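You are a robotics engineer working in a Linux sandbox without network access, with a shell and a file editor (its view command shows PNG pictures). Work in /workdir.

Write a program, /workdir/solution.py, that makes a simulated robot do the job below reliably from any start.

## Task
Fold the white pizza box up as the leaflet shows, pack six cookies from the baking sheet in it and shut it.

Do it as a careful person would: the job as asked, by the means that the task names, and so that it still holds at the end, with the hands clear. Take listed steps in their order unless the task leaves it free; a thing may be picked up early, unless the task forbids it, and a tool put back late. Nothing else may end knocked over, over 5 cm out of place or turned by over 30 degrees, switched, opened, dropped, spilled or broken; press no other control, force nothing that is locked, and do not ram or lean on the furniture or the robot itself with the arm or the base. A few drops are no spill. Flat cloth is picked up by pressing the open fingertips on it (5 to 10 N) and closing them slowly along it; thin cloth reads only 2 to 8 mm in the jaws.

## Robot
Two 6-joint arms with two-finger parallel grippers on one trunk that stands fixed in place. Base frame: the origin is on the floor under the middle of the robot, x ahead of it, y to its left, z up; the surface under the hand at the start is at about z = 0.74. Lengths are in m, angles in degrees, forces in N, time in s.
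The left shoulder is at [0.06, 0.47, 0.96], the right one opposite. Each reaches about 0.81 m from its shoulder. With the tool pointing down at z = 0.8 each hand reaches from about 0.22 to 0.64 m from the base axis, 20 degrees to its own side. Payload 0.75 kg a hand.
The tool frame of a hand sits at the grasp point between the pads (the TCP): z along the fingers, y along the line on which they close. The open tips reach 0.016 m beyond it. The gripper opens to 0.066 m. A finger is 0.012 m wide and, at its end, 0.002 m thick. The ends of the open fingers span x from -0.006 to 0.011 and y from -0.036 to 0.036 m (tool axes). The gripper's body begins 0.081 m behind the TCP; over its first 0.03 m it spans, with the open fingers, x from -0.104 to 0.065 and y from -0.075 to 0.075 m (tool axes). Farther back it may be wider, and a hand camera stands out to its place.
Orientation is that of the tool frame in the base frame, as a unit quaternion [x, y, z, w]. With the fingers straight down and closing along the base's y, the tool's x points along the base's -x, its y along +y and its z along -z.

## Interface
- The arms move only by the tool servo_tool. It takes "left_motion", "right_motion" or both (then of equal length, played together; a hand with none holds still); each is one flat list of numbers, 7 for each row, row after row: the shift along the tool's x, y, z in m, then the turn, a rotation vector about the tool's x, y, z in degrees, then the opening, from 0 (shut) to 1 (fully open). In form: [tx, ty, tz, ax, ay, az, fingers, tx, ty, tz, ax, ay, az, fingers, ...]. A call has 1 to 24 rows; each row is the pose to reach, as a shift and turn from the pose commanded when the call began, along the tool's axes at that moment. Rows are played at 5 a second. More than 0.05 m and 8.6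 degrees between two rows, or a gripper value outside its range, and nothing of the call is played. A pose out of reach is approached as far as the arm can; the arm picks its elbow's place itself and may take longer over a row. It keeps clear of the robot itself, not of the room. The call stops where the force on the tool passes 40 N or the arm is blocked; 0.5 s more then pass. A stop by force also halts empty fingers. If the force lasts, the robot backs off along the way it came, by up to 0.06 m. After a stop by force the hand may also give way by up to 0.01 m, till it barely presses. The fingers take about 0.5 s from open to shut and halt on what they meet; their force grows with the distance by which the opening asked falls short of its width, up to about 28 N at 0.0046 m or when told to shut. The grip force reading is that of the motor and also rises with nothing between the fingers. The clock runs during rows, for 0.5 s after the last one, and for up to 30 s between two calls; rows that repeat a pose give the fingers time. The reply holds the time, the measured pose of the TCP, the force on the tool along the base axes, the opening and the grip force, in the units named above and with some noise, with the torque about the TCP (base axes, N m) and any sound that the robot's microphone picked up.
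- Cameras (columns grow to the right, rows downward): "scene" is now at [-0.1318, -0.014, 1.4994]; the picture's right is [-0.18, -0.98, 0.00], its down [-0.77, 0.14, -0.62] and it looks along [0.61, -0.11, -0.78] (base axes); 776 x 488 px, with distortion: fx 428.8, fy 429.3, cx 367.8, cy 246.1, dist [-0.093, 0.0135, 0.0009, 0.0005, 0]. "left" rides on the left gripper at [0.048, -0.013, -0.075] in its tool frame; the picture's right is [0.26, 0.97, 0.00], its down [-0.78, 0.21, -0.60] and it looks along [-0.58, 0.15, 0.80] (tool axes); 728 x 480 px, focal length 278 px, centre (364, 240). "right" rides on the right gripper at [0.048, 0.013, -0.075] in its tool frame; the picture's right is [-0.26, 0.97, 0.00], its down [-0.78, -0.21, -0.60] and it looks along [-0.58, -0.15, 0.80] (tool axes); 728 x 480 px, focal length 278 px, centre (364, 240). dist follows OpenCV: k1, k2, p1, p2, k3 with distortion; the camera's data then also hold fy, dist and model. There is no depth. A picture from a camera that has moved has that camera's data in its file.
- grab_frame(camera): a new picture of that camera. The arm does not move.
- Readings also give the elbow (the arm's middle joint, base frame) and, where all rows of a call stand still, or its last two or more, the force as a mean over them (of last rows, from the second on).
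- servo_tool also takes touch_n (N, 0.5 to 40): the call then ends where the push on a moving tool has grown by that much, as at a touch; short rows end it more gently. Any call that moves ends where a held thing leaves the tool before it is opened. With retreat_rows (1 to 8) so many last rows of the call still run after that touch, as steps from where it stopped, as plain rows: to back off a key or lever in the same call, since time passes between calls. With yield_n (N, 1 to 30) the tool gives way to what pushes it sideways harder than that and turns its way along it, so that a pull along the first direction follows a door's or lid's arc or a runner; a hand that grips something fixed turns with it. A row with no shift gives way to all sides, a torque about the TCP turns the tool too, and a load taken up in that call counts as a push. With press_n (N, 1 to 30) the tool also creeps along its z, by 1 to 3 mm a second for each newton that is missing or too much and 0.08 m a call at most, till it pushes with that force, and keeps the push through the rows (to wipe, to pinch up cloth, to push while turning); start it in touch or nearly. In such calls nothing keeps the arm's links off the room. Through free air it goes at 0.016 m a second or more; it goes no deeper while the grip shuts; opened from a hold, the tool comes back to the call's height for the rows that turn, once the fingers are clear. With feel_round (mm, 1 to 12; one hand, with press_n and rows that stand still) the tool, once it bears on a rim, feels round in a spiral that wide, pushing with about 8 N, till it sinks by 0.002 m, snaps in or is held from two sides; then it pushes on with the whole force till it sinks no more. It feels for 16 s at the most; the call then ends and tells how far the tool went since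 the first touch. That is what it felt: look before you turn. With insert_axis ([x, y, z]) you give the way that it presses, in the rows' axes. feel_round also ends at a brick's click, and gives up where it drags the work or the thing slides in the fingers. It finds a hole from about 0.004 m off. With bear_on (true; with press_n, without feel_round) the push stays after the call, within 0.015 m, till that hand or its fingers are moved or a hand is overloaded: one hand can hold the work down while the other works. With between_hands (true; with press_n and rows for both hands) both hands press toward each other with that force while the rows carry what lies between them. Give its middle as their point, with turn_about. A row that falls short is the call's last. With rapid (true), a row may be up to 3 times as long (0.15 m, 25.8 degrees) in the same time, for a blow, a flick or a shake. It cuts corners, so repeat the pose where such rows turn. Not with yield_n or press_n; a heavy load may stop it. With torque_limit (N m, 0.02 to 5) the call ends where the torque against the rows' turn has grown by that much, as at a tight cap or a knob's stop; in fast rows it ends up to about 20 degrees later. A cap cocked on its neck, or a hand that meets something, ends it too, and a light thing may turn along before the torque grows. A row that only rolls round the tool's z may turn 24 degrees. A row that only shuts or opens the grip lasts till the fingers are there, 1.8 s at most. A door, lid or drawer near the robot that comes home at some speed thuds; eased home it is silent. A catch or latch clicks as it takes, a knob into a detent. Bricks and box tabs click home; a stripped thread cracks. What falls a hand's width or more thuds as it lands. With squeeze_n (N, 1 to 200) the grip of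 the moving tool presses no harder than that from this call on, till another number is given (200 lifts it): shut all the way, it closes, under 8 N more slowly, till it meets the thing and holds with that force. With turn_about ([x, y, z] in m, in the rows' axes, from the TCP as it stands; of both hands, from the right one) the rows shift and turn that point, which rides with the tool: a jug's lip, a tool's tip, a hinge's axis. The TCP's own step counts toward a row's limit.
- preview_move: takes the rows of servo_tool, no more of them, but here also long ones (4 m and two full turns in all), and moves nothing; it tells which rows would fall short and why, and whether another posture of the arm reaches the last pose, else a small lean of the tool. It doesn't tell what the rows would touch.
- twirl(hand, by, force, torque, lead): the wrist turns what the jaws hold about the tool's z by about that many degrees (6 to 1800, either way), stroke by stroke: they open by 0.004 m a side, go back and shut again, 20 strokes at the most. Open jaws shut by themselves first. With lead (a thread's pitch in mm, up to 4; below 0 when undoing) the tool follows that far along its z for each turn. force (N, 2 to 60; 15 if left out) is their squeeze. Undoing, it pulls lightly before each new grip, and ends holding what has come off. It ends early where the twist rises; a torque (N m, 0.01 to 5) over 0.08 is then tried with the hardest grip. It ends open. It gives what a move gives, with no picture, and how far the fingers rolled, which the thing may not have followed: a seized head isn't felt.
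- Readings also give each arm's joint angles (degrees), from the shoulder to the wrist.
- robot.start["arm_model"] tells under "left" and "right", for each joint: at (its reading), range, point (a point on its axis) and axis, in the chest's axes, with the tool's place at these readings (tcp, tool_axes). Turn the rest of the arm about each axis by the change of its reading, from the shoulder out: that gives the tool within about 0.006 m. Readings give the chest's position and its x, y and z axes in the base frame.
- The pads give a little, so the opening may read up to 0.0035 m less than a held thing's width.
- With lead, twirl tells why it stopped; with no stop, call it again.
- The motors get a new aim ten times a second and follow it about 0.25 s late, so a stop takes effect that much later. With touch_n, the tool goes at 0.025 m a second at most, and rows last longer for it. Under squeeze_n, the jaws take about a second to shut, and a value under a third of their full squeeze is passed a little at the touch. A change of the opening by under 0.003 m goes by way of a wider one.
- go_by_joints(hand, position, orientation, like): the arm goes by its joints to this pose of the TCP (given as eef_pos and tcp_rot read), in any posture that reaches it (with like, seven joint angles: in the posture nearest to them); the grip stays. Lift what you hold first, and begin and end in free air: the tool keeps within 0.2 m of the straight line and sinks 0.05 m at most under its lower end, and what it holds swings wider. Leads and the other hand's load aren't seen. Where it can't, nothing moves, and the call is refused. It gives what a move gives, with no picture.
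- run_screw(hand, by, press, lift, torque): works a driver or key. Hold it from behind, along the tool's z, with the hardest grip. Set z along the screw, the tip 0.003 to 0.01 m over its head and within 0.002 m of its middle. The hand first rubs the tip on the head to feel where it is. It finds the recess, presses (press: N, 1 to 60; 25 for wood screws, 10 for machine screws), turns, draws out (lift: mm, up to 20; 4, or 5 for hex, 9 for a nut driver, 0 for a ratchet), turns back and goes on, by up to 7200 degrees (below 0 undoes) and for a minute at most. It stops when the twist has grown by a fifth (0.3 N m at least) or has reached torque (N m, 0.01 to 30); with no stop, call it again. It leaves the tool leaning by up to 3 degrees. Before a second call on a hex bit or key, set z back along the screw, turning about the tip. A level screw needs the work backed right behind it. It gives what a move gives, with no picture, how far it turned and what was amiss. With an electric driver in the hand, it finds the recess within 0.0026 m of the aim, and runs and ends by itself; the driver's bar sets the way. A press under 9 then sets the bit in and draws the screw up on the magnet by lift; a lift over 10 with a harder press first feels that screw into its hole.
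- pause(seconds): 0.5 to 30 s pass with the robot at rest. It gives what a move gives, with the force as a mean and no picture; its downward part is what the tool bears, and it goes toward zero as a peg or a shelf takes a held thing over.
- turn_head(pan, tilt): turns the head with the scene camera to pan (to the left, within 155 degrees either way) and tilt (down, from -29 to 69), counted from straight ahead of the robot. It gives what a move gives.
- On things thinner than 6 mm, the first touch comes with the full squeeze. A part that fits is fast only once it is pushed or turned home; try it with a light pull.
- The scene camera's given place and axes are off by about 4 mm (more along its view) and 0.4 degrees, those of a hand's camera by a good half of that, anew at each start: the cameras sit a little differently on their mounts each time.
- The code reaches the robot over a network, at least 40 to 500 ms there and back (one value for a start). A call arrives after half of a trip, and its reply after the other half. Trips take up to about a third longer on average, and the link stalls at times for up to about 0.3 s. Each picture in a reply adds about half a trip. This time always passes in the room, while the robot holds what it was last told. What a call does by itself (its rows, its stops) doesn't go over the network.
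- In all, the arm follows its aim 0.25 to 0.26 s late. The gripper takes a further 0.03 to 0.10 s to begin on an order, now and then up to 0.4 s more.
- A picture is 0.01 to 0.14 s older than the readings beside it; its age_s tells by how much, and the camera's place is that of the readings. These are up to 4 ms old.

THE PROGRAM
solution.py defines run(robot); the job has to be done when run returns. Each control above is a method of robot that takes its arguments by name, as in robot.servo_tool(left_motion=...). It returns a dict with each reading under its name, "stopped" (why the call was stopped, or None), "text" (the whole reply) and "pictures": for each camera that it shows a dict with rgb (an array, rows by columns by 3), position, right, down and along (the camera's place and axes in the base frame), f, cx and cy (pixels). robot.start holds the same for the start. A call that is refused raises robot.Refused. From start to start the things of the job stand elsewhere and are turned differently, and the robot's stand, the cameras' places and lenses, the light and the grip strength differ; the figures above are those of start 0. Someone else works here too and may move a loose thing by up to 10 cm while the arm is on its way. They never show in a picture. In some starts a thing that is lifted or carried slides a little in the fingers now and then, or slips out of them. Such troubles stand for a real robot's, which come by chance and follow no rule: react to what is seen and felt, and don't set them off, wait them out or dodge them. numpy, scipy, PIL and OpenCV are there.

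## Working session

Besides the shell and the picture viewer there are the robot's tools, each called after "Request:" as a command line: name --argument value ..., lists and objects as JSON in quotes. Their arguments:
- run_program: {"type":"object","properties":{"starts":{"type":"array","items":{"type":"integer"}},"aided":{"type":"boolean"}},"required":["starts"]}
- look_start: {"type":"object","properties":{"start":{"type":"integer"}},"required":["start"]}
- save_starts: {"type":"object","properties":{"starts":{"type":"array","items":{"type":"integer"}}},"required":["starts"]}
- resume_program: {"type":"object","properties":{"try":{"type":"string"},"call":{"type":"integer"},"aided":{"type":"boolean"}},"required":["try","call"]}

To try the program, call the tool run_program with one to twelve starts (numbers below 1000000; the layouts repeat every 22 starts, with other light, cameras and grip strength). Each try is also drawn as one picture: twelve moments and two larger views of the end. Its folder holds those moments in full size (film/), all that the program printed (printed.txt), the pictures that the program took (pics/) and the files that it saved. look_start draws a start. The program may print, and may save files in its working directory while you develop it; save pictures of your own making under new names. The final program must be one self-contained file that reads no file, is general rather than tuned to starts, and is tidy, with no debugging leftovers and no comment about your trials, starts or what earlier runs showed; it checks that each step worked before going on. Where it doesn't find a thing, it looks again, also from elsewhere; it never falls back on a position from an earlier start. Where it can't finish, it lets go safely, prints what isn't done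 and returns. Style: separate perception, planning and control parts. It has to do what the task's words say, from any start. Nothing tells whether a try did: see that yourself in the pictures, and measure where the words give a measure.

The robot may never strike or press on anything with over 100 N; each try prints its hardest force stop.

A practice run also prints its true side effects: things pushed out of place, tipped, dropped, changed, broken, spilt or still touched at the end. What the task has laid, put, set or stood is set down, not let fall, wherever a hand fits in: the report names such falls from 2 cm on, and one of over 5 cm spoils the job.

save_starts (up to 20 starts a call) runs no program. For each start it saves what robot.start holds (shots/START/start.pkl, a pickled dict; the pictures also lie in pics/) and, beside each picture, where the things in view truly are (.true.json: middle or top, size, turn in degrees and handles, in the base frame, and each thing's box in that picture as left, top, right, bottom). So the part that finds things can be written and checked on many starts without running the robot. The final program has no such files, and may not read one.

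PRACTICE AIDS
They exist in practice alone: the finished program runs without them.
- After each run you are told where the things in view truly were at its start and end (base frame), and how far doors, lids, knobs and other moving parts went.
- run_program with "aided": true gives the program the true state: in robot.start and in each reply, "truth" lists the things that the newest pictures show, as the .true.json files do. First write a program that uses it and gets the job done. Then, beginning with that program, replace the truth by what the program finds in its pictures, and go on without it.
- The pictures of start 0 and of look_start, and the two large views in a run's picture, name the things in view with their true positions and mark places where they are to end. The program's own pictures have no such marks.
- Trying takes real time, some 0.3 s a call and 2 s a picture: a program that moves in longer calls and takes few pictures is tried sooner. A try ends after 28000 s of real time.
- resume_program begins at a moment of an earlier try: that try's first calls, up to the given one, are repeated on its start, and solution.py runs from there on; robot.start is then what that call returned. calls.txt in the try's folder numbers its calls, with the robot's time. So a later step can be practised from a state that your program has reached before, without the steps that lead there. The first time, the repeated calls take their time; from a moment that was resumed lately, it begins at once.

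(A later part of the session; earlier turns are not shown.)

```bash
        angles = vec(waist, shoulder, elbow, *map(math.degrees, wrist)) * self.signs
        if near is not None:
            angles[3::2] += 360 * np.round((near[3::2] - angles[3::2]) / 360)
        allowed = np.minimum(np.maximum(angles, self.limits[:, 0]), self.limits[:, 1])
        return allowed, abs(wanted - span) + math.radians(np.abs(allowed - angles).max())


# Balls (x, y, z, radius) that cover the shut hand, from the fingertips. The first eight are the fingers'.
HAND_BALLS = MM * np.array(
    [(0, s * y, -z, r) for s in (1, -1) for y, z, r in ((1, 6, 5), (4, 20, 9), (9, 40, 15), (11, 65, 21))]
    + [(0, y, -112, 24) for y in (-55, -20, 20, 55)]
    + [(45, 0, -98, 24), (40, 0, -125, 25), (-45, 0, -128, 31), (-76, 0, -128, 31), (0, 0, -165, 40), (0, 0, -216, 45)])


class Arm:
    """Drives one arm so that its true fingertips follow a path, allowing for its errors, sag and give."""

    GIVE = vec(0.9, 0.2, 0.2, 0.8, 0.37, 3.0)           # degrees a joint gives per N m
    SAG = vec(0, 1.04, 0.7, 3.2, 2.56, 0)               # degrees per kg m of the arm's own weight
    LAG = vec(0.1, 0.11, 0.23, 0.14, 0.22, 0.16)        # degrees a joint trails by friction
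    LAG_BY_LOAD = vec(0, 0.62, 0.18, 0, 0, 0)

    def __init__(self, link, hand):
        self.link, self.hand = link, hand
        self.joints = Joints(link.readings, hand)
        self.errors = np.zeros(12)      # joint offsets (degrees), then the camera's shift (mm) and turn (degrees)
        self.drift = np.zeros(6)        # the way each joint last went, from -1 to 1
        self.opening, self.press, self.lever = min(OPEN, self.width()), 0.0, 0.0
        self.parked = False
        self.settle()

    def reading(self, name):
        return self.link.readings[f"{self.hand}_{name}"]

    def width(self):
        return self.reading("gripper_width")

    def read_pose(self):
        axes = Rotation.from_quat(self.reading("tcp_rot")).as_matrix()
        return self.reading("eef_pos") + axes @ TIP, axes

    def angles(self):
        return self.joints.inverse(*self.read_pose(), np.array(self.reading("joint angles"))[Joints.USED])[0]

    def true_pose(self):
        return Pose(*self.joints.forward(self.angles() + self.errors[:6])[:2])

    def aim(self):
        return Pose(*self.joints.forward(self.aimed + self.errors[:6])[:2])

    def camera_pose(self, angles, given, errors):
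        read, true = self.joints.forward(angles), self.joints.forward(angles + errors[:6])
        twist = true.axes @ read.axes.T
        return (true.tip + twist @ (given[0] - read.tip + read.axes @ errors[6:9] * MM),
                twist @ given[1] @ turn(errors[9:]))

    def balls(self, angles, opening):
        chain = self.joints.forward(angles)
        hand = HAND_BALLS.copy()
        hand[:8, 1] += np.sign(hand[:8, 1]) * opening / 2
        hand[:, :3] = chain.tip + hand[:, :3] @ chain.axes.T
        return np.r_[hand, np.c_[np.linspace(chain.points[3], chain.points[2], 6), np.full(6, 0.042)]]

    def body(self, angles=None, opening=None):
        """Hand and forearm as balls, both where they truly are and where the robot believes them to be."""
        angles = self.aimed + self.errors[:6] if angles is None else angles
        opening = self.opening if opening is None else opening
        return np.array([self.balls(angles, opening), self.balls(angles - self.errors[:6], opening)])

    def outline(self):
        points = self.joints.forward(self.aimed).points
        return np.r_[self.body()[0], np.c_[np.linspace(points[1], points[2], 7), np.full(7, 0.05)]]

    def settle(self):
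        """Take where the arm has come to rest as the start of the next move."""
        self.aimed = self.angles()
        self.commanded = self.command_for(self.aimed, self.drift, 0, 0)

    def command_for(self, angles, drift, press, lever):
        chain = self.joints.forward(angles)
        lines, load = chain.jacobian[3:].T, np.zeros(6)
        for centre, count, mass in ((chain.points[2], 2, 0.6), (chain.points[4], 4, 1.0),
                                    (chain.tip - chain.axes[:, 2] * 0.116, 6, 1.06)):
            load[:count] -= mass * cross(lines[:count], centre - chain.points[:count])[:, 2]
        trail = self.SAG * load - drift * (self.LAG + self.LAG_BY_LOAD * np.abs(load))
        torques = chain.jacobian.T @ np.r_[press * UP, cross(chain.axes[:, 1] * lever, press * UP)]
        return self.joints.forward(angles - trail - self.GIVE * torques)[:2]

    def rows_for(self, poses, step, swing):
        here, grip = self.aim(), vec(self.opening, self.press, self.lever)
        angles, drift, offsets, rows = self.aimed, self.drift, self.errors[:6], []
        for pose in poses:
            goal = vec(*(old if new is None else new for old, new in zip(grip, pose[2:])))
            twist = turn_of(here.axes.T @ pose.axes)
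            count = int(max(math.dist(here.tip, pose.tip) / step, np.linalg.norm(twist) / swing)) + 1
            for share in np.arange(1, count + 1) / count:
                true, miss = self.joints.inverse(here.tip + (pose.tip - here.tip) * share,
                                                 here.axes @ turn(twist * share), angles + offsets)
                if miss > 2 * MM:
                    raise Setback(f"the {self.hand} arm cannot reach")
                opening, press, lever = goal if share == 1 else grip + (goal - grip) * share
                drift, angles = np.clip(drift + (true - offsets - angles) / 0.15, -1, 1), true - offsets
                if press > 3:
                    drift[1] = 1
                rows.append(Row(*self.command_for(angles, drift, press, lever), opening, angles, drift, press, lever))
            here, grip = pose, goal
        return self.playable(rows)

    def playable(self, rows):
        """Split rows that are too long, and merge steps of the jaws too small to be made directly."""
        (tip, axes), out = self.commanded, []
        for row in rows:
            twist = turn_of(axes.T @ row.axes)
            count = int(max(math.dist(tip, row.tip) / 0.045, np.linalg.norm(twist) / 8.3)) + 1
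            out += [row._replace(tip=tip + (row.tip - tip) * share, axes=axes @ turn(twist * share))
                    for share in np.arange(1, count + 1) / count]
            tip, axes = row[:2]
        opening, least = self.opening, 3.2 * MM
        for i, row in enumerate(out):
            last = out[-1].opening
            wanted = last if all(abs(later.opening - last) < least for later in out[i:]) else row.opening
            opening = wanted if abs(wanted - opening) >= least else opening
            out[i] = row._replace(opening=opening)
        return out

    def move(self, poses, step=0.03, swing=7, hold=1, **options):
        """Go through these poses in rows of at most `step` and `swing`, then stand for `hold` rows."""
        rows = self.rows_for(poses, step, swing)
        rows += rows[-1:] * hold
        self.parked = False
        for first in range(0, len(rows), 24):
            part = rows[first:first + 24]
            tip, axes = self.commanded
            motion = [float(value) for row in part
                      for value in (*(row.tip - row.axes @ TIP - tip + axes @ TIP) @ axes, *turn_of(axes.T @ row.axes),
                                    np.clip(row.opening / OPEN, 0, 1))]
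            reply = self.link.call("servo_tool", **{self.hand + "_motion": motion}, **options)
            self.commanded = part[-1][:2]
            self.opening, self.aimed, self.drift, self.press, self.lever = part[-1][2:]
            if reply["stopped"] or "short" in reply["text"]:
                self.commanded, self.aimed, self.press = self.read_pose(), self.angles(), 0.0
                raise Stopped(reply["stopped"] or f"the {self.hand} arm fell short")
        if self.press == 0:
            self.settle()

    def reach(self, pose, **options):
        """Move to a pose in free air, and once more if the hand came to rest beside it."""
        self.move([pose], **options)
        if math.dist(self.true_pose().tip, pose.tip) > 1.2 * MM:
            self.move([pose], **options)

    def overhead(self, tip, axes, height, near):
        """A point at this height over the tip, drawn in toward the shoulder if it is out of reach."""
        outward = unit(vec(*(tip - self.joints.shoulder)[:2], 0))
        for back in np.arange(0, 0.12, 0.01):
            point = vec(*tip[:2], max(tip[2], height)) - outward * back
            angles, miss = self.joints.inverse(point, axes, near)
            if miss < 1e-4 and angles[2] > min(22, near[2] - 1):
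                break
        return point, angles

    def travel(self, pose, height, hold=1):
        """Rise to `height`, swing over by the joints, and come down to the pose."""
        here = self.aim()
        start, first = self.overhead(here.tip, here.axes, height, self.aimed + self.errors[:6])
        end, last = self.overhead(pose.tip, pose.axes, height, self.joints.inverse(pose.tip, pose.axes)[0])
        way = [Pose(start, here.axes)] if start[2] > here.tip[2] + 2 * MM else []
        count = int(np.abs(last - first).max() / 25) + 1
        for share in np.arange(1, count + 1) / count:
            angles = first + (last - first) * share
            tip, axes = self.joints.forward(angles)[:2]
            level = start[2] + (end[2] - start[2]) * share
            way.append(Pose(self.overhead(tip, axes, level, angles)[0], axes, pose.opening))
        self.move(way + [pose], step=0.04, swing=8, hold=hold)

    def shut(self, squeeze=200, opening=0.0):
        """Close the jaws, wait until they stand still, and give their width."""
        self.move([self.aim()._replace(opening=opening)], hold=3, squeeze_n=squeeze)
        for _ in range(5):
            before = self.width()
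            if before < 4 * MM:
                break
            self.link.wait(0.5)
            if before - self.width() < 0.6 * MM:
                break
        return self.width()

    def let_go(self, opening, distance):
        here = self.aim()._replace(opening=opening)
        self.move([here, here, backed(here, distance)], hold=0)

    def withdraw(self):
        """From wherever the hand is: stop pressing, open, and back away by the first way that works."""
        here = self.aim()._replace(press=0)
        opening = min(OPEN, self.width() + 0.02)
        for ways in ([shifted(here, UP * 4 * MM)], [shifted(here, UP * 4 * MM, opening=opening)],
                     [backed(here, 0.05), shifted(here, UP * 0.05), backed(here, 0.025)]):
            for way in ways:
                try:
                    self.move([way], hold=2)
                    break
                except Setback:
                    continue

E
cat > src/d_planning.py <<'E'

# ============================================================================
# Planning
# ============================================================================
# Each `..._poses(box, option)` gives the poses of one manoeuvre; the Planner picks the option and the box's place.

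SENSES = (1, -1)
SIDES = ("right side", "left side")
SLOTS = [(-52, 32), (52, 32), (0, 56), (0, -6), (-52, -36), (52, -36)]      # the cookies' places in the box, mm


def upright(axes, sense):
    """Fingers down along these axes' z and closing along their x."""
    return axes @ tool_axes(-UP, vec(sense, 0, 0))


def outward(arm, point):
    return unit(vec(*(point - arm.joints.shoulder)[:2], 0))


def leaning_poses(arm, box, option):
    """Shut fingers at a point (mm on the box), leaning away from the shoulder to reach it."""
    point, lean, yaw = option
    tip = box.at(*point)
    pose = Pose(tip, turn(cross(outward(arm, tip), UP) * lean) @ box.axes @ rot_z(yaw) @ DOWN, 0)
    return [pose] if point[2] > 5 else [shifted(pose, UP * 0.06), pose._replace(press=15)]


class Lever:
    """Lifts a flap off the table: one finger pins the card inside the crease, the other squeezes
    the flap's free edge, and the hand rolls about the pinning finger."""

    def __init__(self, box, name, option):
        self.along, self.sense = option
        self.origin, self.axes = box.hinge(name)
        self.length = PANELS[name].length * MM
        self.angle = max(box.angles[name], 0)
        self.inset = self.rise = 0.0
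        out, up = self.card(self.angle, self.length)
        self.inset = min(0.026, 0.063 + max(0, up - 0.012) * 0.12 - out)

    def card(self, angle, radius):
        """A point of the flap's underside, outward and upward from the pinning fingertip."""
        return (self.inset + radius * cos(angle) + HALF_CARD * sin(angle),
                radius * sin(angle) - HALF_CARD * (1 + cos(angle)))

    def pose(self, roll, width, above=0.0, inward=0.0):
        axes = upright(self.axes @ rot_y(-roll), self.sense)
        pin = vec(-self.inset - inward, self.along, self.rise + above + HALF_CARD + 2 * MM * max(0, sin(roll)))
        return Pose(self.origin + self.axes @ pin + axes[:, 1] * self.sense * (width / 2 + MM), axes, width, 0,
                    -self.sense * (width / 2 + 2 * MM))

    def width_at(self, angle, roll):
        out, up = self.card(angle, np.linspace(0, self.length, 193))
        height = up * cos(roll) - out * sin(roll)
        reach = out * cos(roll) + up * sin(roll) - np.maximum(0, height - 0.012) * 0.12
        return (reach[height >= 0].max() if (height >= 0).any() else reach[-1]) - 2 * MM

    def stroke(self, first_roll, peak, most_roll):
        """Rolls of the hand and widths of the jaws that keep the edge at one spot of the finger."""
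        out, up = self.card(self.angle, self.length)
        spot = max(0, up * cos(first_roll) - out * sin(first_roll)) if self.angle >= 2 else 0
        steps = []
        for angle in np.arange(self.angle, peak, 0.5):
            out, up = self.card(angle, self.length)
            roll = math.degrees(math.atan2(up, out) - math.asin(min(1, spot / math.hypot(out, up))))
            if steps and (roll > most_roll or angle - roll > 88):
                break
            steps.append((max(roll, first_roll) + 1e-4 * len(steps), self.width_at(angle, roll), angle))
        return np.array(steps).T

    def most_roll(self, arm):
        angles = None
        for roll in range(0, 44, 2):
            angles, miss = arm.joints.inverse(*self.pose(roll, 0.05)[:2], angles)
            if roll > 20 and (miss > 1e-4 or not 14 < angles[4] - arm.errors[4] < 123 or angles[2] < 30):
                return roll - 2
        return 42


def lever_poses(box, option):
    lever = Lever(box.bent({option[0]: 0}), option[0], option[1:])
    return ([lever.pose(0, OPEN, 0.03), lever.pose(-2.6, OPEN)._replace(press=15)]
            + [lever.pose(roll, 0.055) for roll in (14, 21, 27, 33, 39)])


def overbend_poses(box, option):
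    """Pinch a half raised flap from its free edge and swing it well past upright."""
    name, start, peak, along, sense = option
    origin, axes = box.hinge(name)
    length, now = PANELS[name].length * MM, max(box.angles[name], start - 17)
    outset = 0.6 * length * (cos(now) - cos(start))

    def pose(angle, rise, opening):
        flap = axes @ rot_y(-angle)
        return Pose(origin + axes @ vec(outset, along, rise) + flap[:, 0] * (length - 0.019),
                    tool_axes(-flap[:, 0], flap[:, 2] * sense), opening)

    grip = pose(start, length * (sin(now) - sin(start)), 0.046)
    return [backed(grip, 0.03), grip] + [pose(angle, min(i, 2) * MM, 0)
                                         for i, angle in enumerate(np.linspace(start, peak, 9)) if i]


def flatten_poses(box, option):
    """Push an upright wing over by its top edge with the shut fingers, nearly flat onto the lid."""
    name, along, yaw = option
    origin, axes = box.hinge(name)
    return [Pose(origin + axes @ vec(np.interp(angle, [90, 120, 150], [0, 3.5, 7]) * MM, along,
                                     HALF_CARD * abs(cos(angle)))
                 + (axes @ rot_y(-angle))[:, 0] * PANELS[name].length * MM, axes @ rot_z(yaw) @ DOWN, 0,
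                 np.interp(angle, [85, 105, 130, 155], [5, 9, 9, 4]), 0)
            for angle in np.linspace(box.angles[name], 163, 13)]


def ear_poses(box, option):
    """Pinch an ear from above and swing it in, well past square."""
    name, sense = option
    origin, axes = box.bent({PANELS[name].parent: 86}).hinge(name)
    up = axes[:, 1] * np.sign(axes[2, 1])
    ears = [axes @ rot_y(-angle) for angle in np.linspace(box.angles[name], 165, 9)]
    poses = [Pose(origin + ear[:, 0] * 0.044 + up * 0.009, tool_axes(-up, ear[:, 2] * sense), 0) for ear in ears]
    return [backed(poses[0], 0.031, opening=0.035), poses[0]._replace(opening=0.035)] + poses[1:]


def wall_poses(box, option):
    """Pinch a side wall from above: `along` is toward the lid, `tip_in` and `tip_back` lean the hand."""
    name, along, sense, tip_in, tip_back = option
    origin, axes = box.hinge(name)
    toward_lid = np.sign(axes[:, 1] @ box.axes[:, 1])
    outset = 0 if tip_in else 0.028 * cos(box.angles[name])
    grip = Pose(origin + axes @ vec(outset, along * toward_lid, 0.022 if tip_in else 0.027),
                upright(axes @ rot_y(tip_in) @ rot_x(-tip_back * toward_lid), sense), 0.05,
                10 if tip_back else None)
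    return [backed(grip, 0.04, press=None), grip]


def front_pose(box, point, lean, width, along, sense, sideways=0):
    """The inner fingertip at `point` (inward and up from the front crease), the other `width` outside it."""
    origin, axes = box.hinge("front")
    tool = upright(axes @ rot_y(lean) @ rot_x(sideways), sense)
    return Pose(origin + axes @ vec(-point[0], along, point[1]) + tool[:, 1] * sense * (width / 2 + MM), tool, width)


def scoop_poses(box, option):
    """Slip one finger under the lifted front of the blank and raise it."""
    peak, along, sense = option
    points = [(-125, 30), (-122, 4), (-87, 4)] + [(-87 * cos(a) - 3 * sin(a), max(4, 87 * sin(a) - 3 * cos(a)))
                                                  for a in np.linspace(10, peak, 7)]
    poses = [front_pose(box, vec(*point) * MM, 44, -2 * MM, along, sense) for point in points]
    return [shifted(pose, -pose.axes[:, 1] * sense * 0.034, opening=OPEN) for pose in poses]


def on_inner_wall(front, bend, radius):
    """A point of the inner wall's outer face, when it is bent by `bend` against the front wall."""
    return sum(length * MM * vec(-cos(angle), sin(angle)) for length, angle in (
        (48.2, front), (6.9, front + min(bend * 0.85, 90)), (radius, front + bend), (1.5, front + bend - 90)))


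# The roll of the inner wall: its bend, where the finger bears on it (mm), and the hand's lean.
ROLL = [(0, 36, 35), (22, 35, 33), (45, 33, 30), (68, 32, 27), (90, 32, 24), (105, 31, 21), (120, 30, 18),
        (135, 29, 14), (150, 28, 10), (165, 27, 6), (180, 26, 0)]


def roll_poses(box, option):
    """One finger stands the front up and rolls the inner wall over, while the other comes to back the front wall."""
    last_lean, along, sense, sideways = option
    front, bent = box.angles["front"], box.angles["rim"] + box.angles["inner"]

    def pose(point, lean, width):
        return front_pose(box, point, lean, width, along, sense, sideways)

    if bent < 60:
        edge = on_inner_wall(front, bent, 47)
        poses = [pose(edge + vec(-14, -4) * MM, 40, 0.012), pose(edge + vec(-12, -18) * MM, 40, 0.012),
                 pose(on_inner_wall(front + 4, bent, 38), 40, 0.012),
                 pose(on_inner_wall((front + 90) / 2, bent, 38), 38, 0.012)]
    else:
        poses = [pose(on_inner_wall(front, bent, 26) + vec(0, rise), 21, OPEN) for rise in (0.035, 0.003)]
        for angle in np.linspace(front, 90, 4)[1:]:
            point = on_inner_wall(angle, bent, 31)
            width = (point - 0.0482 * vec(-cos(angle), sin(angle))) @ vec(cos(21), sin(21))
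            poses.append(pose(point, 21, width + 0.006))
    for bend, radius, lean in ROLL:
        if bent < 60 or bend > bent:
            point, lean = on_inner_wall(90, max(bend, bent), radius), max(lean, last_lean)
            tight = (point[0] + HALF_CARD) / cos(lean) + np.interp(bend, [105, 150, 165], [14, 3, -2]) * MM
            poses.append(pose(point, lean, 0.03 if bend < 10 else 0.06 if bend <= 90 else tight))
    return poses


def lock_poses(box, option):
    """Press on the rim of the rolled wall, so that its tabs go home."""
    along, lean, sideways, sense = option
    origin, axes = box.hinge("front")
    pose = Pose(origin + axes @ vec(-0.006, along, 0.051),
                axes @ rot_y(-lean) @ rot_x(sideways) @ tool_axes(-UP, vec(0, sense, 0)), 0)
    return [shifted(pose, UP * 0.02), pose._replace(press=10, lever=0)]


def cookie_poses(arm, top, option):
    lean, yaw, flip = option
    x, y, _ = outward(arm, top)
    axes = rot_z(math.degrees(math.atan2(y, x)) + yaw) @ rot_y(-lean) @ rot_z(flip) @ DOWN
    grip = Pose(top + UP * (MM - COOKIE_HEIGHT / 2) + axes[:, 2] * 0.006, axes, 0.054)
    return [shifted(grip, UP * 0.065), grip]


def tray_balls(box, cookies):
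    """The tray's walls and these cookies, as points that a finger may come fairly close to."""
    line = np.linspace(-95, 95, 25)
    plan = [point for u in line for point in [(96, u), (-96, u), (u, -95), (u, -101)] + [(u, 98)] * int(abs(u) > 38)]
    points = [box.middle + np.array([(x, y, z) for x, y in plan for z in (30, 47)]) @ box.axes.T * MM]
    ring = np.radians(np.arange(0, 360, 20))
    points += [top + np.c_[np.cos(ring), np.sin(ring), np.full(18, -0.2)] * 0.021 for top in cookies]
    points = np.concatenate(points)
    return np.c_[points, np.full(len(points), -0.006)][None]


def slot_tops(box):
    return [box.at(x, y, 1.5) + UP * COOKIE_HEIGHT for x, y in SLOTS]


def anchor_poses(box, option):
    """Hold the tray down by the front wall's rim."""
    lean, sideways, x = option
    pose = Pose(box.at(x, -99 + 5.5 * cos(lean), 49.7 + 5.5 * sin(lean)),
                box.axes @ rot_y(sideways) @ rot_x(lean) @ rot_z(-90) @ DOWN, 0)
    return [shifted(pose, UP * 0.02), pose._replace(press=10, lever=0)]


def on_lid(box, back, slope, x, reach, z):
    return box.bent({"back": back, "lid": slope - back}).point("lid", x, 150 + reach, z)


def raise_lid_poses(box, option):
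    """Pinch the near wing and swing the lid up."""
    lean, sense = option
    back, first = box.angles["back"], box.angles["back"] + box.angles["lid"]
    poses = [Pose(on_lid(box, back + (slope - first) * 0.75, slope, 92, 115, 27),
                  upright(box.axes @ rot_x(np.interp(slope, [0, 45, 100], [0, lean * 0.8, lean])), sense), 0)
             for slope in np.linspace(first, lean + 50, 9)]
    return [backed(poses[0], 0.029, opening=0.04), poses[0]._replace(opening=0.04)] + poses[1:]


def sweep_poses(box, option):
    """Push the half raised lid over the tray from behind, with the shut fingers."""
    lean, yaw = option
    axes, poses = box.axes @ rot_x(-lean) @ rot_z(yaw) @ DOWN, []
    for slope in np.linspace(box.angles["back"] + box.angles["lid"] - 5, 138, 10):
        behind = 1.5 + np.interp(slope, [90, 170], [5, 1]) + 22 * math.tan(math.radians(max(0, 115 - lean - slope)))
        poses.append(Pose(on_lid(box, min(88, slope - box.angles["lid"]), slope, -40,
                                 np.interp(slope, [60, 125], [170, 105]), -behind), axes, 0))
    return [shifted(poses[0], box.axes @ vec(0, 0.03, 0.02))] + poses


def backstop_poses(box, option):
    """Stand both open fingers behind the back wall."""
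    lean, yaw = option
    return [Pose(box.at(30, y, z), box.axes @ rot_x(-lean) @ rot_z(yaw) @ DOWN, 0.06) for y, z in ((135, 40), (108, 24))]


def tuck_poses(box, option):
    """One finger bears on the lid while the other, in front of the flap, steers the flap in behind the front wall."""
    lean, sideways, x, sense = option
    width, loose = 0.05 - max(0, lean - 15) * 0.0009, box.angles["flap"]
    axes = box.axes @ rot_y(sideways) @ rot_x(lean) @ tool_axes(-UP, vec(0, sense, 0))
    span = vec(cos(lean), sin(lean)) * (width / MM + 2)
    poses = []
    for ajar, flap, ahead, above in [(42, loose, 14, 25), (40, loose, 12, 0), (30, loose, 10, 0), (24, loose, 4, 0),
                                     (20, (loose + 106) / 2, 0, 0), (16.5, 106, 0, 0), (12, 106, 0, 0),
                                     (8, 104, 0, 0), (7.5, 104, 14, 0), (5, 104, 22, 0), (2, 104, 22, 0),
                                     (-1, 104, 22, 0)]:
        forward, normal = vec(-cos(ajar), sin(ajar)), vec(sin(ajar), cos(ajar))
        flap_normal = forward * sin(flap) + normal * cos(flap)
        crease = vec(101.5, 48.5) + 192.5 * forward
        outer = np.linalg.solve([normal, flap_normal], [1.5 + 5 * abs(sin(sideways)) - normal @ span, 1.5])
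        poses.append(Pose(box.at(x, *(crease + outer + forward * ahead + normal * above + span / 2)), axes, width))
    return poses


class Plan(namedtuple("Plan", "cost arm build option")):
    def poses(self, box):
        return self.build(box, self.option)

    def body(self, box, index=-1):
        pose = self.poses(box)[index]
        return self.arm.body(self.arm.joints.inverse(pose.tip, pose.axes)[0], 0)


def gap_between(body, other):
    gaps = [np.linalg.norm(ours[:, None, :3] - theirs[:, :3], axis=2) - ours[:, None, 3] - theirs[:, 3]
            for ours, theirs in zip(body, other)]
    return min(gap.min() for gap in gaps)


def cheapest(plans):
    return min(plans, key=lambda plan: plan.cost)


class Planner:
    """Chooses among the ways to do a manoeuvre by their strain: under 10 is easy, from 100 on out of reach."""

    def __init__(self, table, left, right):
        self.table, self.left, self.right = table, left, right

    def strain(self, arm, poses, obstacle, bound, among_things):
        postures, angles, cost = [], None, 0
        for pose in poses:
            angles, miss = arm.joints.inverse(pose.tip, pose.axes, angles)
            if miss > MM:
                return 100 + miss * 1e3
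            _, shoulder, elbow, _, wrist, spin = angles
            cost = max(cost, 0.02 * abs(spin) + max(0, abs(spin) - 140) + 5 * max(0, wrist - 120)
                       + 3 * (max(0, 16 - wrist + arm.errors[4]) + max(0, 32 - elbow) + max(0, shoulder - 66)))
            if cost >= bound:
                return cost
            postures.append(angles)
        worst = 0
        for pose, angles in zip(poses, postures):
            body = arm.body(angles, 0.05 if pose.opening is None else pose.opening)
            worst = max(worst, -2e3 * self.clearance(body, pose, obstacle, among_things))
            if cost + worst >= bound:
                break
        return cost + worst

    def clearance(self, body, pose, obstacle, among_things):
        true = body[0]
        radius, height = true[:, 3], true[:, 2] - TABLE
        low = body[..., 2] - body[..., 3] < PLATE_TOP + 0.03
        gaps = [(height - radius)[8:].min() - 0.028,
                (body[..., 0] - body[..., 3] - PLATE_EDGE + MM)[low].min(initial=1),
                (self.table.distance("standing", true) + 0.3 * height - radius)[height < 0.3].min(initial=1) + 0.01]
        if not among_things:
            beside = np.maximum(0, self.table.distance("things", true) + 0.008)
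            gaps.append((np.hypot(beside, np.maximum(0, height - 0.022)) - radius).min())
        if pose.press:
            gaps.append(self.table.distance("edge", true[[0, 4]]).min() - 0.012)
        if obstacle is not None:
            gaps.append(gap_between(body, obstacle) - 0.012)
        return min(gaps)

    def choose(self, arm, box, build, options, obstacle=None, step=0.7, among_things=False):
        """The least strained option; each later one counts `step` more."""
        best, bound = None, math.inf
        for rank, option in enumerate(options):
            if rank * step >= bound:
                break
            cost = self.strain(arm, build(box, option), obstacle, bound - rank * step, among_things)
            if cost + rank * step < bound:
                best, bound = Plan(cost, arm, build, option), cost + rank * step
        return best

    def either_arm(self, plan_for):
        plan = plan_for(self.right)
        return plan if plan.cost < 8 else cheapest([plan, plan_for(self.left)])

    def leaning(self, arm, box, points, yaws, least=0):
        options = [(point, lean, yaw) for lean in range(least, 46, 5) for point in points for yaw in yaws]
        return self.choose(arm, box, functools.partial(leaning_poses, arm), options, step=0.2)

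    def pin(self, arm, box, y):
        return self.leaning(arm, box, [(x, y, 1.5) for x in (0, 40, -40)], (180, 0, 90, -90))

    def lever(self, box, name):
        spots = (0, 0.02, -0.02, 0.04, -0.04) + ((0.052, -0.052) if "wing" in name else (0.06, -0.06))
        options = list(itertools.product([name], spots, SENSES))
        return self.either_arm(lambda arm: self.choose(arm, box, lever_poses, options))

    def overbend(self, box, name, quick=False):
        now = box.angles[name]
        starts = {max(now, start) for start in ((66,) if quick else (58, 66, 74, 82, 90))}
        options = sorted(itertools.product([name], starts, (136,) if quick else range(136, 115, -5),
                                           (0, 0.03, -0.03, 0.055, -0.055), SENSES),
                         key=lambda o: 0.8 * max(0, o[1] - 17 - now) + 0.15 * o[1] - o[2] + 40 * abs(o[3]))
        return self.either_arm(lambda arm: self.choose(arm, box, overbend_poses, options, step=0.08))

    def flatten(self, box, name):
        options = list(itertools.product([name], (0, 0.03, -0.03), (0, 180)))
        return self.either_arm(lambda arm: self.choose(arm, box, flatten_poses, options))

    def ear(self, box, name):
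        def plan_for(arm):
            return self.choose(arm, box, ear_poses, [(name, sense) for sense in SENSES])
        return plan_for(self.right) if "back" in name else self.either_arm(plan_for)

    def scoop(self, box):
        """The right hand lifts the blank by a side wall, and the left scoops the front up."""
        lifts = [("right side", along, sense, tip_in, 0) for tip_in in (3, 10) for along in (0.06, 0.04)
                 for sense in SENSES]
        lift = self.choose(self.right, box, wall_poses, lifts)
        options = list(itertools.product((96, 85, 75), (0.04, 0.02), SENSES))
        return lift, self.choose(self.left, box, scoop_poses, options, lift.body(box))

    def roll(self, box, quick=False):
        """The right hand holds a side wall down, the left rolls the front, and the right then locks it."""
        options = sorted(itertools.product((0, 6) if quick else (0, 4, 8), (0.05, 0.02, 0), SENSES, (0, -15, -30, -42)),
                         key=lambda o: 2 * o[0] - 0.3 * o[3] - 80 * o[1])
        holds = [self.choose(self.right, box, wall_poses, [(name, along, sense, -3, lean)])
                 for name in SIDES for along, lean in ((0.055, 25), (0.03, 20)) for sense in SENSES]
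        holds = [hold for hold in holds if hold.cost < 15] or [cheapest(holds)]
        best = None
        for rank, hold in enumerate(holds[:2] if quick else holds):
            if best is None or best[0] > 0.7 * rank + 5:
                roll = self.choose(self.left, box, roll_poses, options, hold.body(box), 0.15)
                lock = self.lock(box, roll.body(box))
                cost = hold.cost + roll.cost + lock.cost + 0.15 * options.index(roll.option) + 0.7 * rank
                best = (cost, hold, roll, lock) if best is None or cost < best[0] else best
        return best[1:]

    def lock(self, box, obstacle):
        options = [(along, lean, sideways, sense) for lean in (20, 30)
                   for along, sideways in ((-0.07, 0), (-0.07, 15), (-0.08, 25), (-0.08, 35)) for sense in SENSES]
        return self.choose(self.right, box, lock_poses, options, obstacle)

    def cookie(self, arm, top, obstacle, leans):
        options = [(lean, yaw, flip) for lean in leans for yaw in (0, 20, -20, 45, -45, 70, -70, 90, -90)
                   if lean == 0 or abs(yaw) < 50 for flip in (180, 0)]
        return self.choose(arm, top, functools.partial(cookie_poses, arm), options, obstacle, 0.05, True)

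    def packing_cost(self, box):
        """How hard the first and the farthest places in the tray are for the left hand, or else for the right."""
        tops, cost = slot_tops(box), 0
        for i in (0, 2, 4):
            obstacle = tray_balls(box, tops[:i])
            by_left = self.cookie(self.left, tops[i], obstacle, range(0, 31, 10)).cost
            if by_left > 6:
                by_left = min(by_left, 4 + self.cookie(self.right, tops[i], obstacle, range(0, 31, 10)).cost)
            cost += by_left
        return cost

    def anchor(self, box):
        return self.choose(self.left, box, anchor_poses, list(itertools.product((35, 42), (0, 15), (0, 30))))

    def raise_lid(self, box, obstacle):
        return self.choose(self.right, box, raise_lid_poses, list(itertools.product((45, 38, 30, 22), SENSES)), obstacle)

    def sweep(self, box, obstacle):
        options = list(itertools.product((38, 30, 22, 15), (90, -90, 180, 0)))
        return self.choose(self.right, box, sweep_poses, options, obstacle)

    def backstop(self, box):
        return self.choose(self.right, box, backstop_poses, list(itertools.product((35, 28), (90, -90))))

    def tuck(self, box, obstacle):
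        options = [(lean, sideways, 45, sense) for sideways in (0, 12, 24) for lean in (15, 20, 25) for sense in SENSES]
        return self.choose(self.left, box, tuck_poses, options, obstacle)

    def closing_cost(self, box):
        anchor, ajar = self.anchor(box), box.bent({"back": 30, "lid": 4})
        sweep = self.sweep(ajar, anchor.body(box))
        plans = [anchor, self.raise_lid(box, anchor.body(box)), sweep, self.backstop(box),
                 self.tuck(box, sweep.body(ajar))]
        return sum(max(0, plan.cost - 3) for plan in plans)

    def carry(self, box, goal):
        """A grip on a side wall that works both here and at the goal."""
        def both_ends(start, option):
            return wall_poses(start, option) + wall_poses(goal, option)[::-1]

        options = [(name, along, sense, 0, 0) for along in (0, 0.03, -0.03, 0.06, -0.06)
                   for name in SIDES if box.angles[name] > 60 for sense in SENSES]
        if not options:
            return self.either_arm(lambda arm: self.drag(arm, box, goal))
        return self.either_arm(lambda arm: self.choose(arm, box, both_ends, options))

    def drag(self, arm, box, goal):
        """The flat blank has no wall to hold it by: it is slid along under the fingertips."""
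        def both_ends(start, option):
            hover, down = leaning_poses(arm, start, option)
            return [hover, down, shifted(down, goal.middle - start.middle)]

        options = [((0, y, 1.5), lean, yaw) for y in (80, 50) for lean in (0, 15) for yaw in (0, 180, 90)]
        return self.choose(arm, box, both_ends, options)

    def crowding(self, box):
        """A cost for touching other things or hanging over the table's edge."""
        origins, axes = box.frames()
        points = np.einsum("nij,nj->ni", axes[EDGE_PANEL], EDGE_POINT) + origins[EDGE_PANEL]
        room = self.table.distance("things", points[points[:, 2] < TABLE + 0.035]).min()
        return 1e3 * (max(0, 0.006 - room) + max(0, 0.075 - self.table.distance("edge", box.middle)))

    def place(self, box, cost_at):
        """A nearby place where `cost_at` is low, with the plan to carry the box there; None if it is best left."""
        best, bound = None, cost_at(box) + self.crowding(box) - 5
        if bound < 8:
            return None
        turnable = any(box.angles[name] > 60 for name in SIDES)
        places = [(2 + 25 * math.hypot(x - box.x, y - box.y) + 0.04 * abs(yaw - box.yaw) + 0.1 * abs(yaw - 180), x, y, yaw)
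                  for x in np.arange(0.31, 0.5, 0.015) for y in box.y + np.arange(-0.21, 0.22, 0.015)
                  for yaw in (range(150, 211, 10) if turnable else [box.yaw])]
        tried = 0
        for cost, x, y, yaw in sorted(places):
            if cost >= bound or tried > 250:
                break
            goal = box.placed(x, y, yaw)
            cost += self.crowding(goal)
            if cost >= bound:
                continue
            tried += 1
            cost += max(0, cost_at(goal) - 5)
            for slip in (0.012, -0.012):
                if cost < bound:
                    cost += min(4, 0.3 * max(0, cost_at(box.placed(x + slip, y, yaw)) - 5))
            if cost < bound:
                carry = self.carry(box, goal)
                cost += max(0, carry.cost - 5)
                if cost < bound:
                    best, bound = carry, cost
        return best

E
sed -i 's/^import copy$/import copy\nimport functools/' src/a_geometry.py
cat > src/e_job.py <<'E'

# ============================================================================
# The job
# ============================================================================

class Unfinished(Exception):
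    """A step could not be done in several tries."""


def front_guesses():
    """Shapes of the front wall with the inner wall anywhere from straight to rolled in."""
    return [{"front": front, "rim": bend * (0.4 + bend / 1700), "inner": bend * (0.6 - bend / 1700)}
            for front in range(0, 96, 5) for bend in range(0, 181, 10) if front > 25 or bend < 30]


def lid_guesses(lowest=0):
    return [{"lid": lid, "back": back} for back in range(0, 91, 5) for lid in range(-6, 97, 4) if back + lid >= lowest]


class Job:
    def __init__(self, robot):
        self.link = Link(robot)
        self.arms = self.left, self.right = Arm(self.link, "left"), Arm(self.link, "right")
        self.eyes = Eyes(self.link, self.arms)
        self.planner = Planner(self.eyes.table, self.left, self.right)
        self.misses = Counter()

    @property
    def box(self):
        return self.eyes.box

    def angle(self, *names):
        return sum(self.box.angles[name] for name in names)

    def run(self):
        self.survey()
        self.calibrate()
        for name in sorted(SIDES, key=lambda side: self.raising_cost(side, self.box)):
            self.fold_up(name, 74)
        for name in ("left back ear", "right back ear", "left front ear", "right front ear"):
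            self.fold_ear(name)
        self.fold_front()
        for name, goal in (("left wing", WING_ANGLE), ("flap", 47), ("right wing", WING_ANGLE)):
            self.fold_up(name, goal)
        self.pack()
        self.close_lid()

    # --- trying, looking and getting about ---

    def persist(self, what, done, act, tries, guesses=tuple):
        """Act until `done`; after a setback get clear, look afresh with these guesses, and go on from there."""
        for _ in range(tries):
            if done():
                return
            try:
                act()
            except Setback as setback:
                print(f"{what}: {setback}")
                self.stand_clear()
                self.look_afresh(what, guesses())
        if not done():
            raise Unfinished(what)

    def stand_clear(self):
        for arm in self.arms:
            if not arm.parked:
                arm.withdraw()
        for arm in self.arms * 2:
            with contextlib.suppress(Setback):
                self.park(arm)

    def look_afresh(self, what, guesses):
        others = [angles_between(name, -2, 100, 4) for name in CREASES if self.angle(name) > 3
                  and name not in ("rim", "inner") and "ear" not in name
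                  and not any(name in options[0] for options in guesses)]
        for y, more in ((None, []), (0, []), (200, []), (None, others), (100, others)):
            with contextlib.suppress(Setback):
                if y is not None:
                    height = (self.box.top() - TABLE) / MM + 90
                    plan = self.planner.leaning(self.right, self.box, [(x, y, height) for x in (0, 50, -50)], (180, 0))
                    self.travel(self.right, plan.poses(self.box)[0])
                self.eyes.look(None if y is None else self.right, list(guesses) + more, 6)
                return
        raise Unfinished(f"{what}: the box cannot be made out")

    def travel(self, arm, pose, hold=1):
        height = TABLE + 0.25 if self.box is None else max(TABLE + 0.09, self.box.top() + 0.045)
        arm.travel(pose, height, hold)

    def park(self, arm):
        if not arm.parked:
            side = 1 if arm is self.left else -1
            self.travel(arm, Pose(vec(0.29, side * 0.46, 0.99), rot_z(-side * 30) @ DOWN, press=0), hold=0)
            arm.parked = True

    def make_way_for(self, arm):
        self.park(self.left if arm is self.right else self.right)

    def approach(self, plan, hover=lambda poses: poses[0], alone=True):
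        """Go to a plan's first pose, look again from there, and give its poses for the box as it is now."""
        if plan.cost >= 100:
            raise Setback("out of reach")
        before = self.box
        if alone:
            self.make_way_for(plan.arm)
        self.travel(plan.arm, hover(plan.poses(before))._replace(press=0))
        self.eyes.look(plan.arm)
        if math.dist(before.middle, self.box.middle) > 0.012 or abs(before.yaw - self.box.yaw) > 4:
            raise Setback("the box has been moved")
        return plan.poses(self.box)

    def pinch(self, arm, pose, squeeze=200):
        arm.reach(pose._replace(press=0))
        if not 0.3 * MM < arm.shut(squeeze) < 6 * MM:
            raise Setback("the fingers missed the card")

    def arrange(self, cost_at):
        """Move the box, if need be, to where the next manoeuvre is easy."""
        plan = self.planner.place(self.box, cost_at)
        if plan is None:
            return
        arm, poses = plan.arm, self.approach(plan)
        if poses[1].press:
            arm.move([shifted(poses[1], UP * 8 * MM, press=0), shifted(poses[1], UP * MM, press=6, lever=0)])
            arm.move([shifted(poses[2], UP * MM, press=6)], step=0.006, hold=3)
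            arm.move([shifted(arm.aim(), UP * rise, press=0) for rise in (0.004, 0.05)], hold=0)
            shift, spin = poses[2].tip - poses[1].tip, 0
        else:
            self.pinch(arm, poses[1])
            arm.move([shifted(poses[2], UP * MM, opening=0)], step=0.012, swing=3)
            arm.let_go(0.05, 0.04)
            spin = turn_of(poses[2].axes @ poses[1].axes.T)[2]
            shift = poses[2].tip + rot_z(spin) @ (self.box.middle - poses[1].tip) - self.box.middle
        self.eyes.box = self.box.placed(self.box.x + shift[0], self.box.y + shift[1], self.box.yaw + spin)
        self.eyes.look(arm, give=5)

    # --- finding the blank and calibrating the arms ---

    def survey(self):
        for arm in self.arms:
            self.park(arm)
        for pan, tilt in ((-12, 54), (15, 54), (-35, 54), (-12, 42)):
            self.link.call("turn_head", pan=pan, tilt=tilt)
            if self.eyes.find_blank():
                return
        raise Unfinished("finding the flat box")

    def calibrate(self):
        stations = {self.right: ([(0, 30, 190, 0, 0), (20, -60, 110, 0, 0), (-50, 20, 110, 70, 15), (40, 60, 110, -60, 0),
                                  (-30, 240, 110, -100, 0), (-20, 150, 120, 180, 10)], 30),
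                    self.left: ([(0, -150, 190, 90, 0), (30, -190, 120, 90, 0), (0, -120, 120, 140, 25),
                                 (50, -150, 120, 40, 10), (0, -80, 140, 180, 15)], -128)}
        for arm, (views, tap_y) in stations.items():
            todo = itertools.cycle(views)
            self.persist(f"calibrating the {arm.hand} arm",
                         lambda: sum(sight.arm is arm for sight in self.eyes.sights) >= len(views) - 1,
                         lambda: self.take_sight(arm, *next(todo)), 12)
            self.persist(f"touching down with the {arm.hand} hand", lambda: any(tap[0] is arm for tap in self.eyes.taps),
                         lambda: self.take_tap(arm, tap_y), 3)

    def take_sight(self, arm, x, y, z, yaw, lean):
        points = [(x + dx, y + dy, z) for dy in (0, 40, -40) for dx in (0, 45, -45)]
        plan = self.planner.leaning(arm, self.box, points, [yaw + 180], lean)
        if plan.cost < 30:
            self.make_way_for(arm)
            self.travel(arm, plan.poses(self.box)[0]._replace(opening=OPEN))
            before = self.box
            self.eyes.look()
            if math.dist(before.middle, self.box.middle) < 3 * MM and abs(before.yaw - self.box.yaw) < 0.7:
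                self.eyes.box = before
            self.eyes.sight(arm)

    def take_tap(self, arm, y):
        down = self.approach(self.planner.pin(arm, self.box, y))[1]
        arm.move([shifted(down, UP * 9 * MM, press=0)])
        for depth in vec(0, 4, 8) * MM:
            arm.move([shifted(down, -UP * depth, press=12, lever=0)], step=0.005, hold=2)
            if arm.true_pose().tip[2] > down.tip[2] - depth - 3 * MM:
                break
        self.eyes.tap(arm, down.tip[2])
        arm.move([shifted(down, UP * rise, press=0) for rise in (0.004, 0.03)])

    # --- sides, wings and flap ---

    def raising_cost(self, name, box):
        cost = self.planner.lever(box, name).cost if box.angles[name] < 48 else 0
        if name != "flap":
            cost += self.planner.overbend(box.bent({name: max(60, box.angles[name])}), name, quick=True).cost
        return cost

    def fold_up(self, name, goal):
        def act():
            now = self.angle(name)
            if now >= 72 and "wing" in name:
                self.arrange(lambda box: self.planner.flatten(box, name).cost)
                return self.flatten(name)
            self.arrange(functools.partial(self.raising_cost, name))
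            plan = self.planner.overbend(self.box, name) if now >= 48 else None
            if plan and now >= plan.option[1] - 17:
                return self.overbend(plan, name)
            return self.lever_up(name)

        self.persist(f"folding the {name} up", lambda: self.angle(name) >= goal, act, 16,
                     lambda: [angles_between(name, 0, 110)])

    def lever_up(self, name):
        plan = self.planner.lever(self.box, name)
        arm, lever = plan.arm, Lever(self.box, name, plan.option[1:])
        hover = lever.pose(0, OPEN, 0.012)
        here = arm.aim()
        if math.dist(here.tip, hover.tip) > 0.04 or np.linalg.norm(turn_of(here.axes.T @ hover.axes)) > 10:
            self.approach(plan, lambda poses: shifted(hover, UP * 0.008))
            lever = Lever(self.box, name, plan.option[1:])
        try:
            self.stroke(arm, lever, name)
        except Stopped:
            self.misses[name, "force"] += 1
        here = arm.aim()
        arm.move([shifted(here, UP * 4 * MM, press=0), shifted(here, UP * 6 * MM, opening=OPEN),
                  lever.pose(0, OPEN, 0.012)], hold=0)
        highest = 14 if lever.angle < 3 else 50 if lever.angle < 12 else 85
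        self.eyes.look(arm, [angles_between(name, max(0, lever.angle - 5), highest, 2)])
        self.misses[name] += self.angle(name) < 3

    def stroke(self, arm, lever, name):
        """One roll of the hand; the flap springs part of the way back after it."""
        flat, low = lever.angle < 3, lever.angle < 7.5
        roll = -2.6 if flat else -2.4 if low else -1.7
        press = (17 if flat else 16 if low else 15) * max(0.7, 0.88 ** self.misses[name, "force"])
        self.seat(arm, lever, roll, press)
        far = lever.axes[:, 0] @ outward(arm, lever.origin)
        inward = MM * (4 + 2 * far + 1.5 * min(self.misses[name], 2) if flat else 2 + 2 * max(0, far) * low)
        peak = 24 + lever.angle if flat else 95 if lever.angle < 12 else 125
        rolls, widths, _ = lever.stroke(roll, peak, lever.most_roll(arm))
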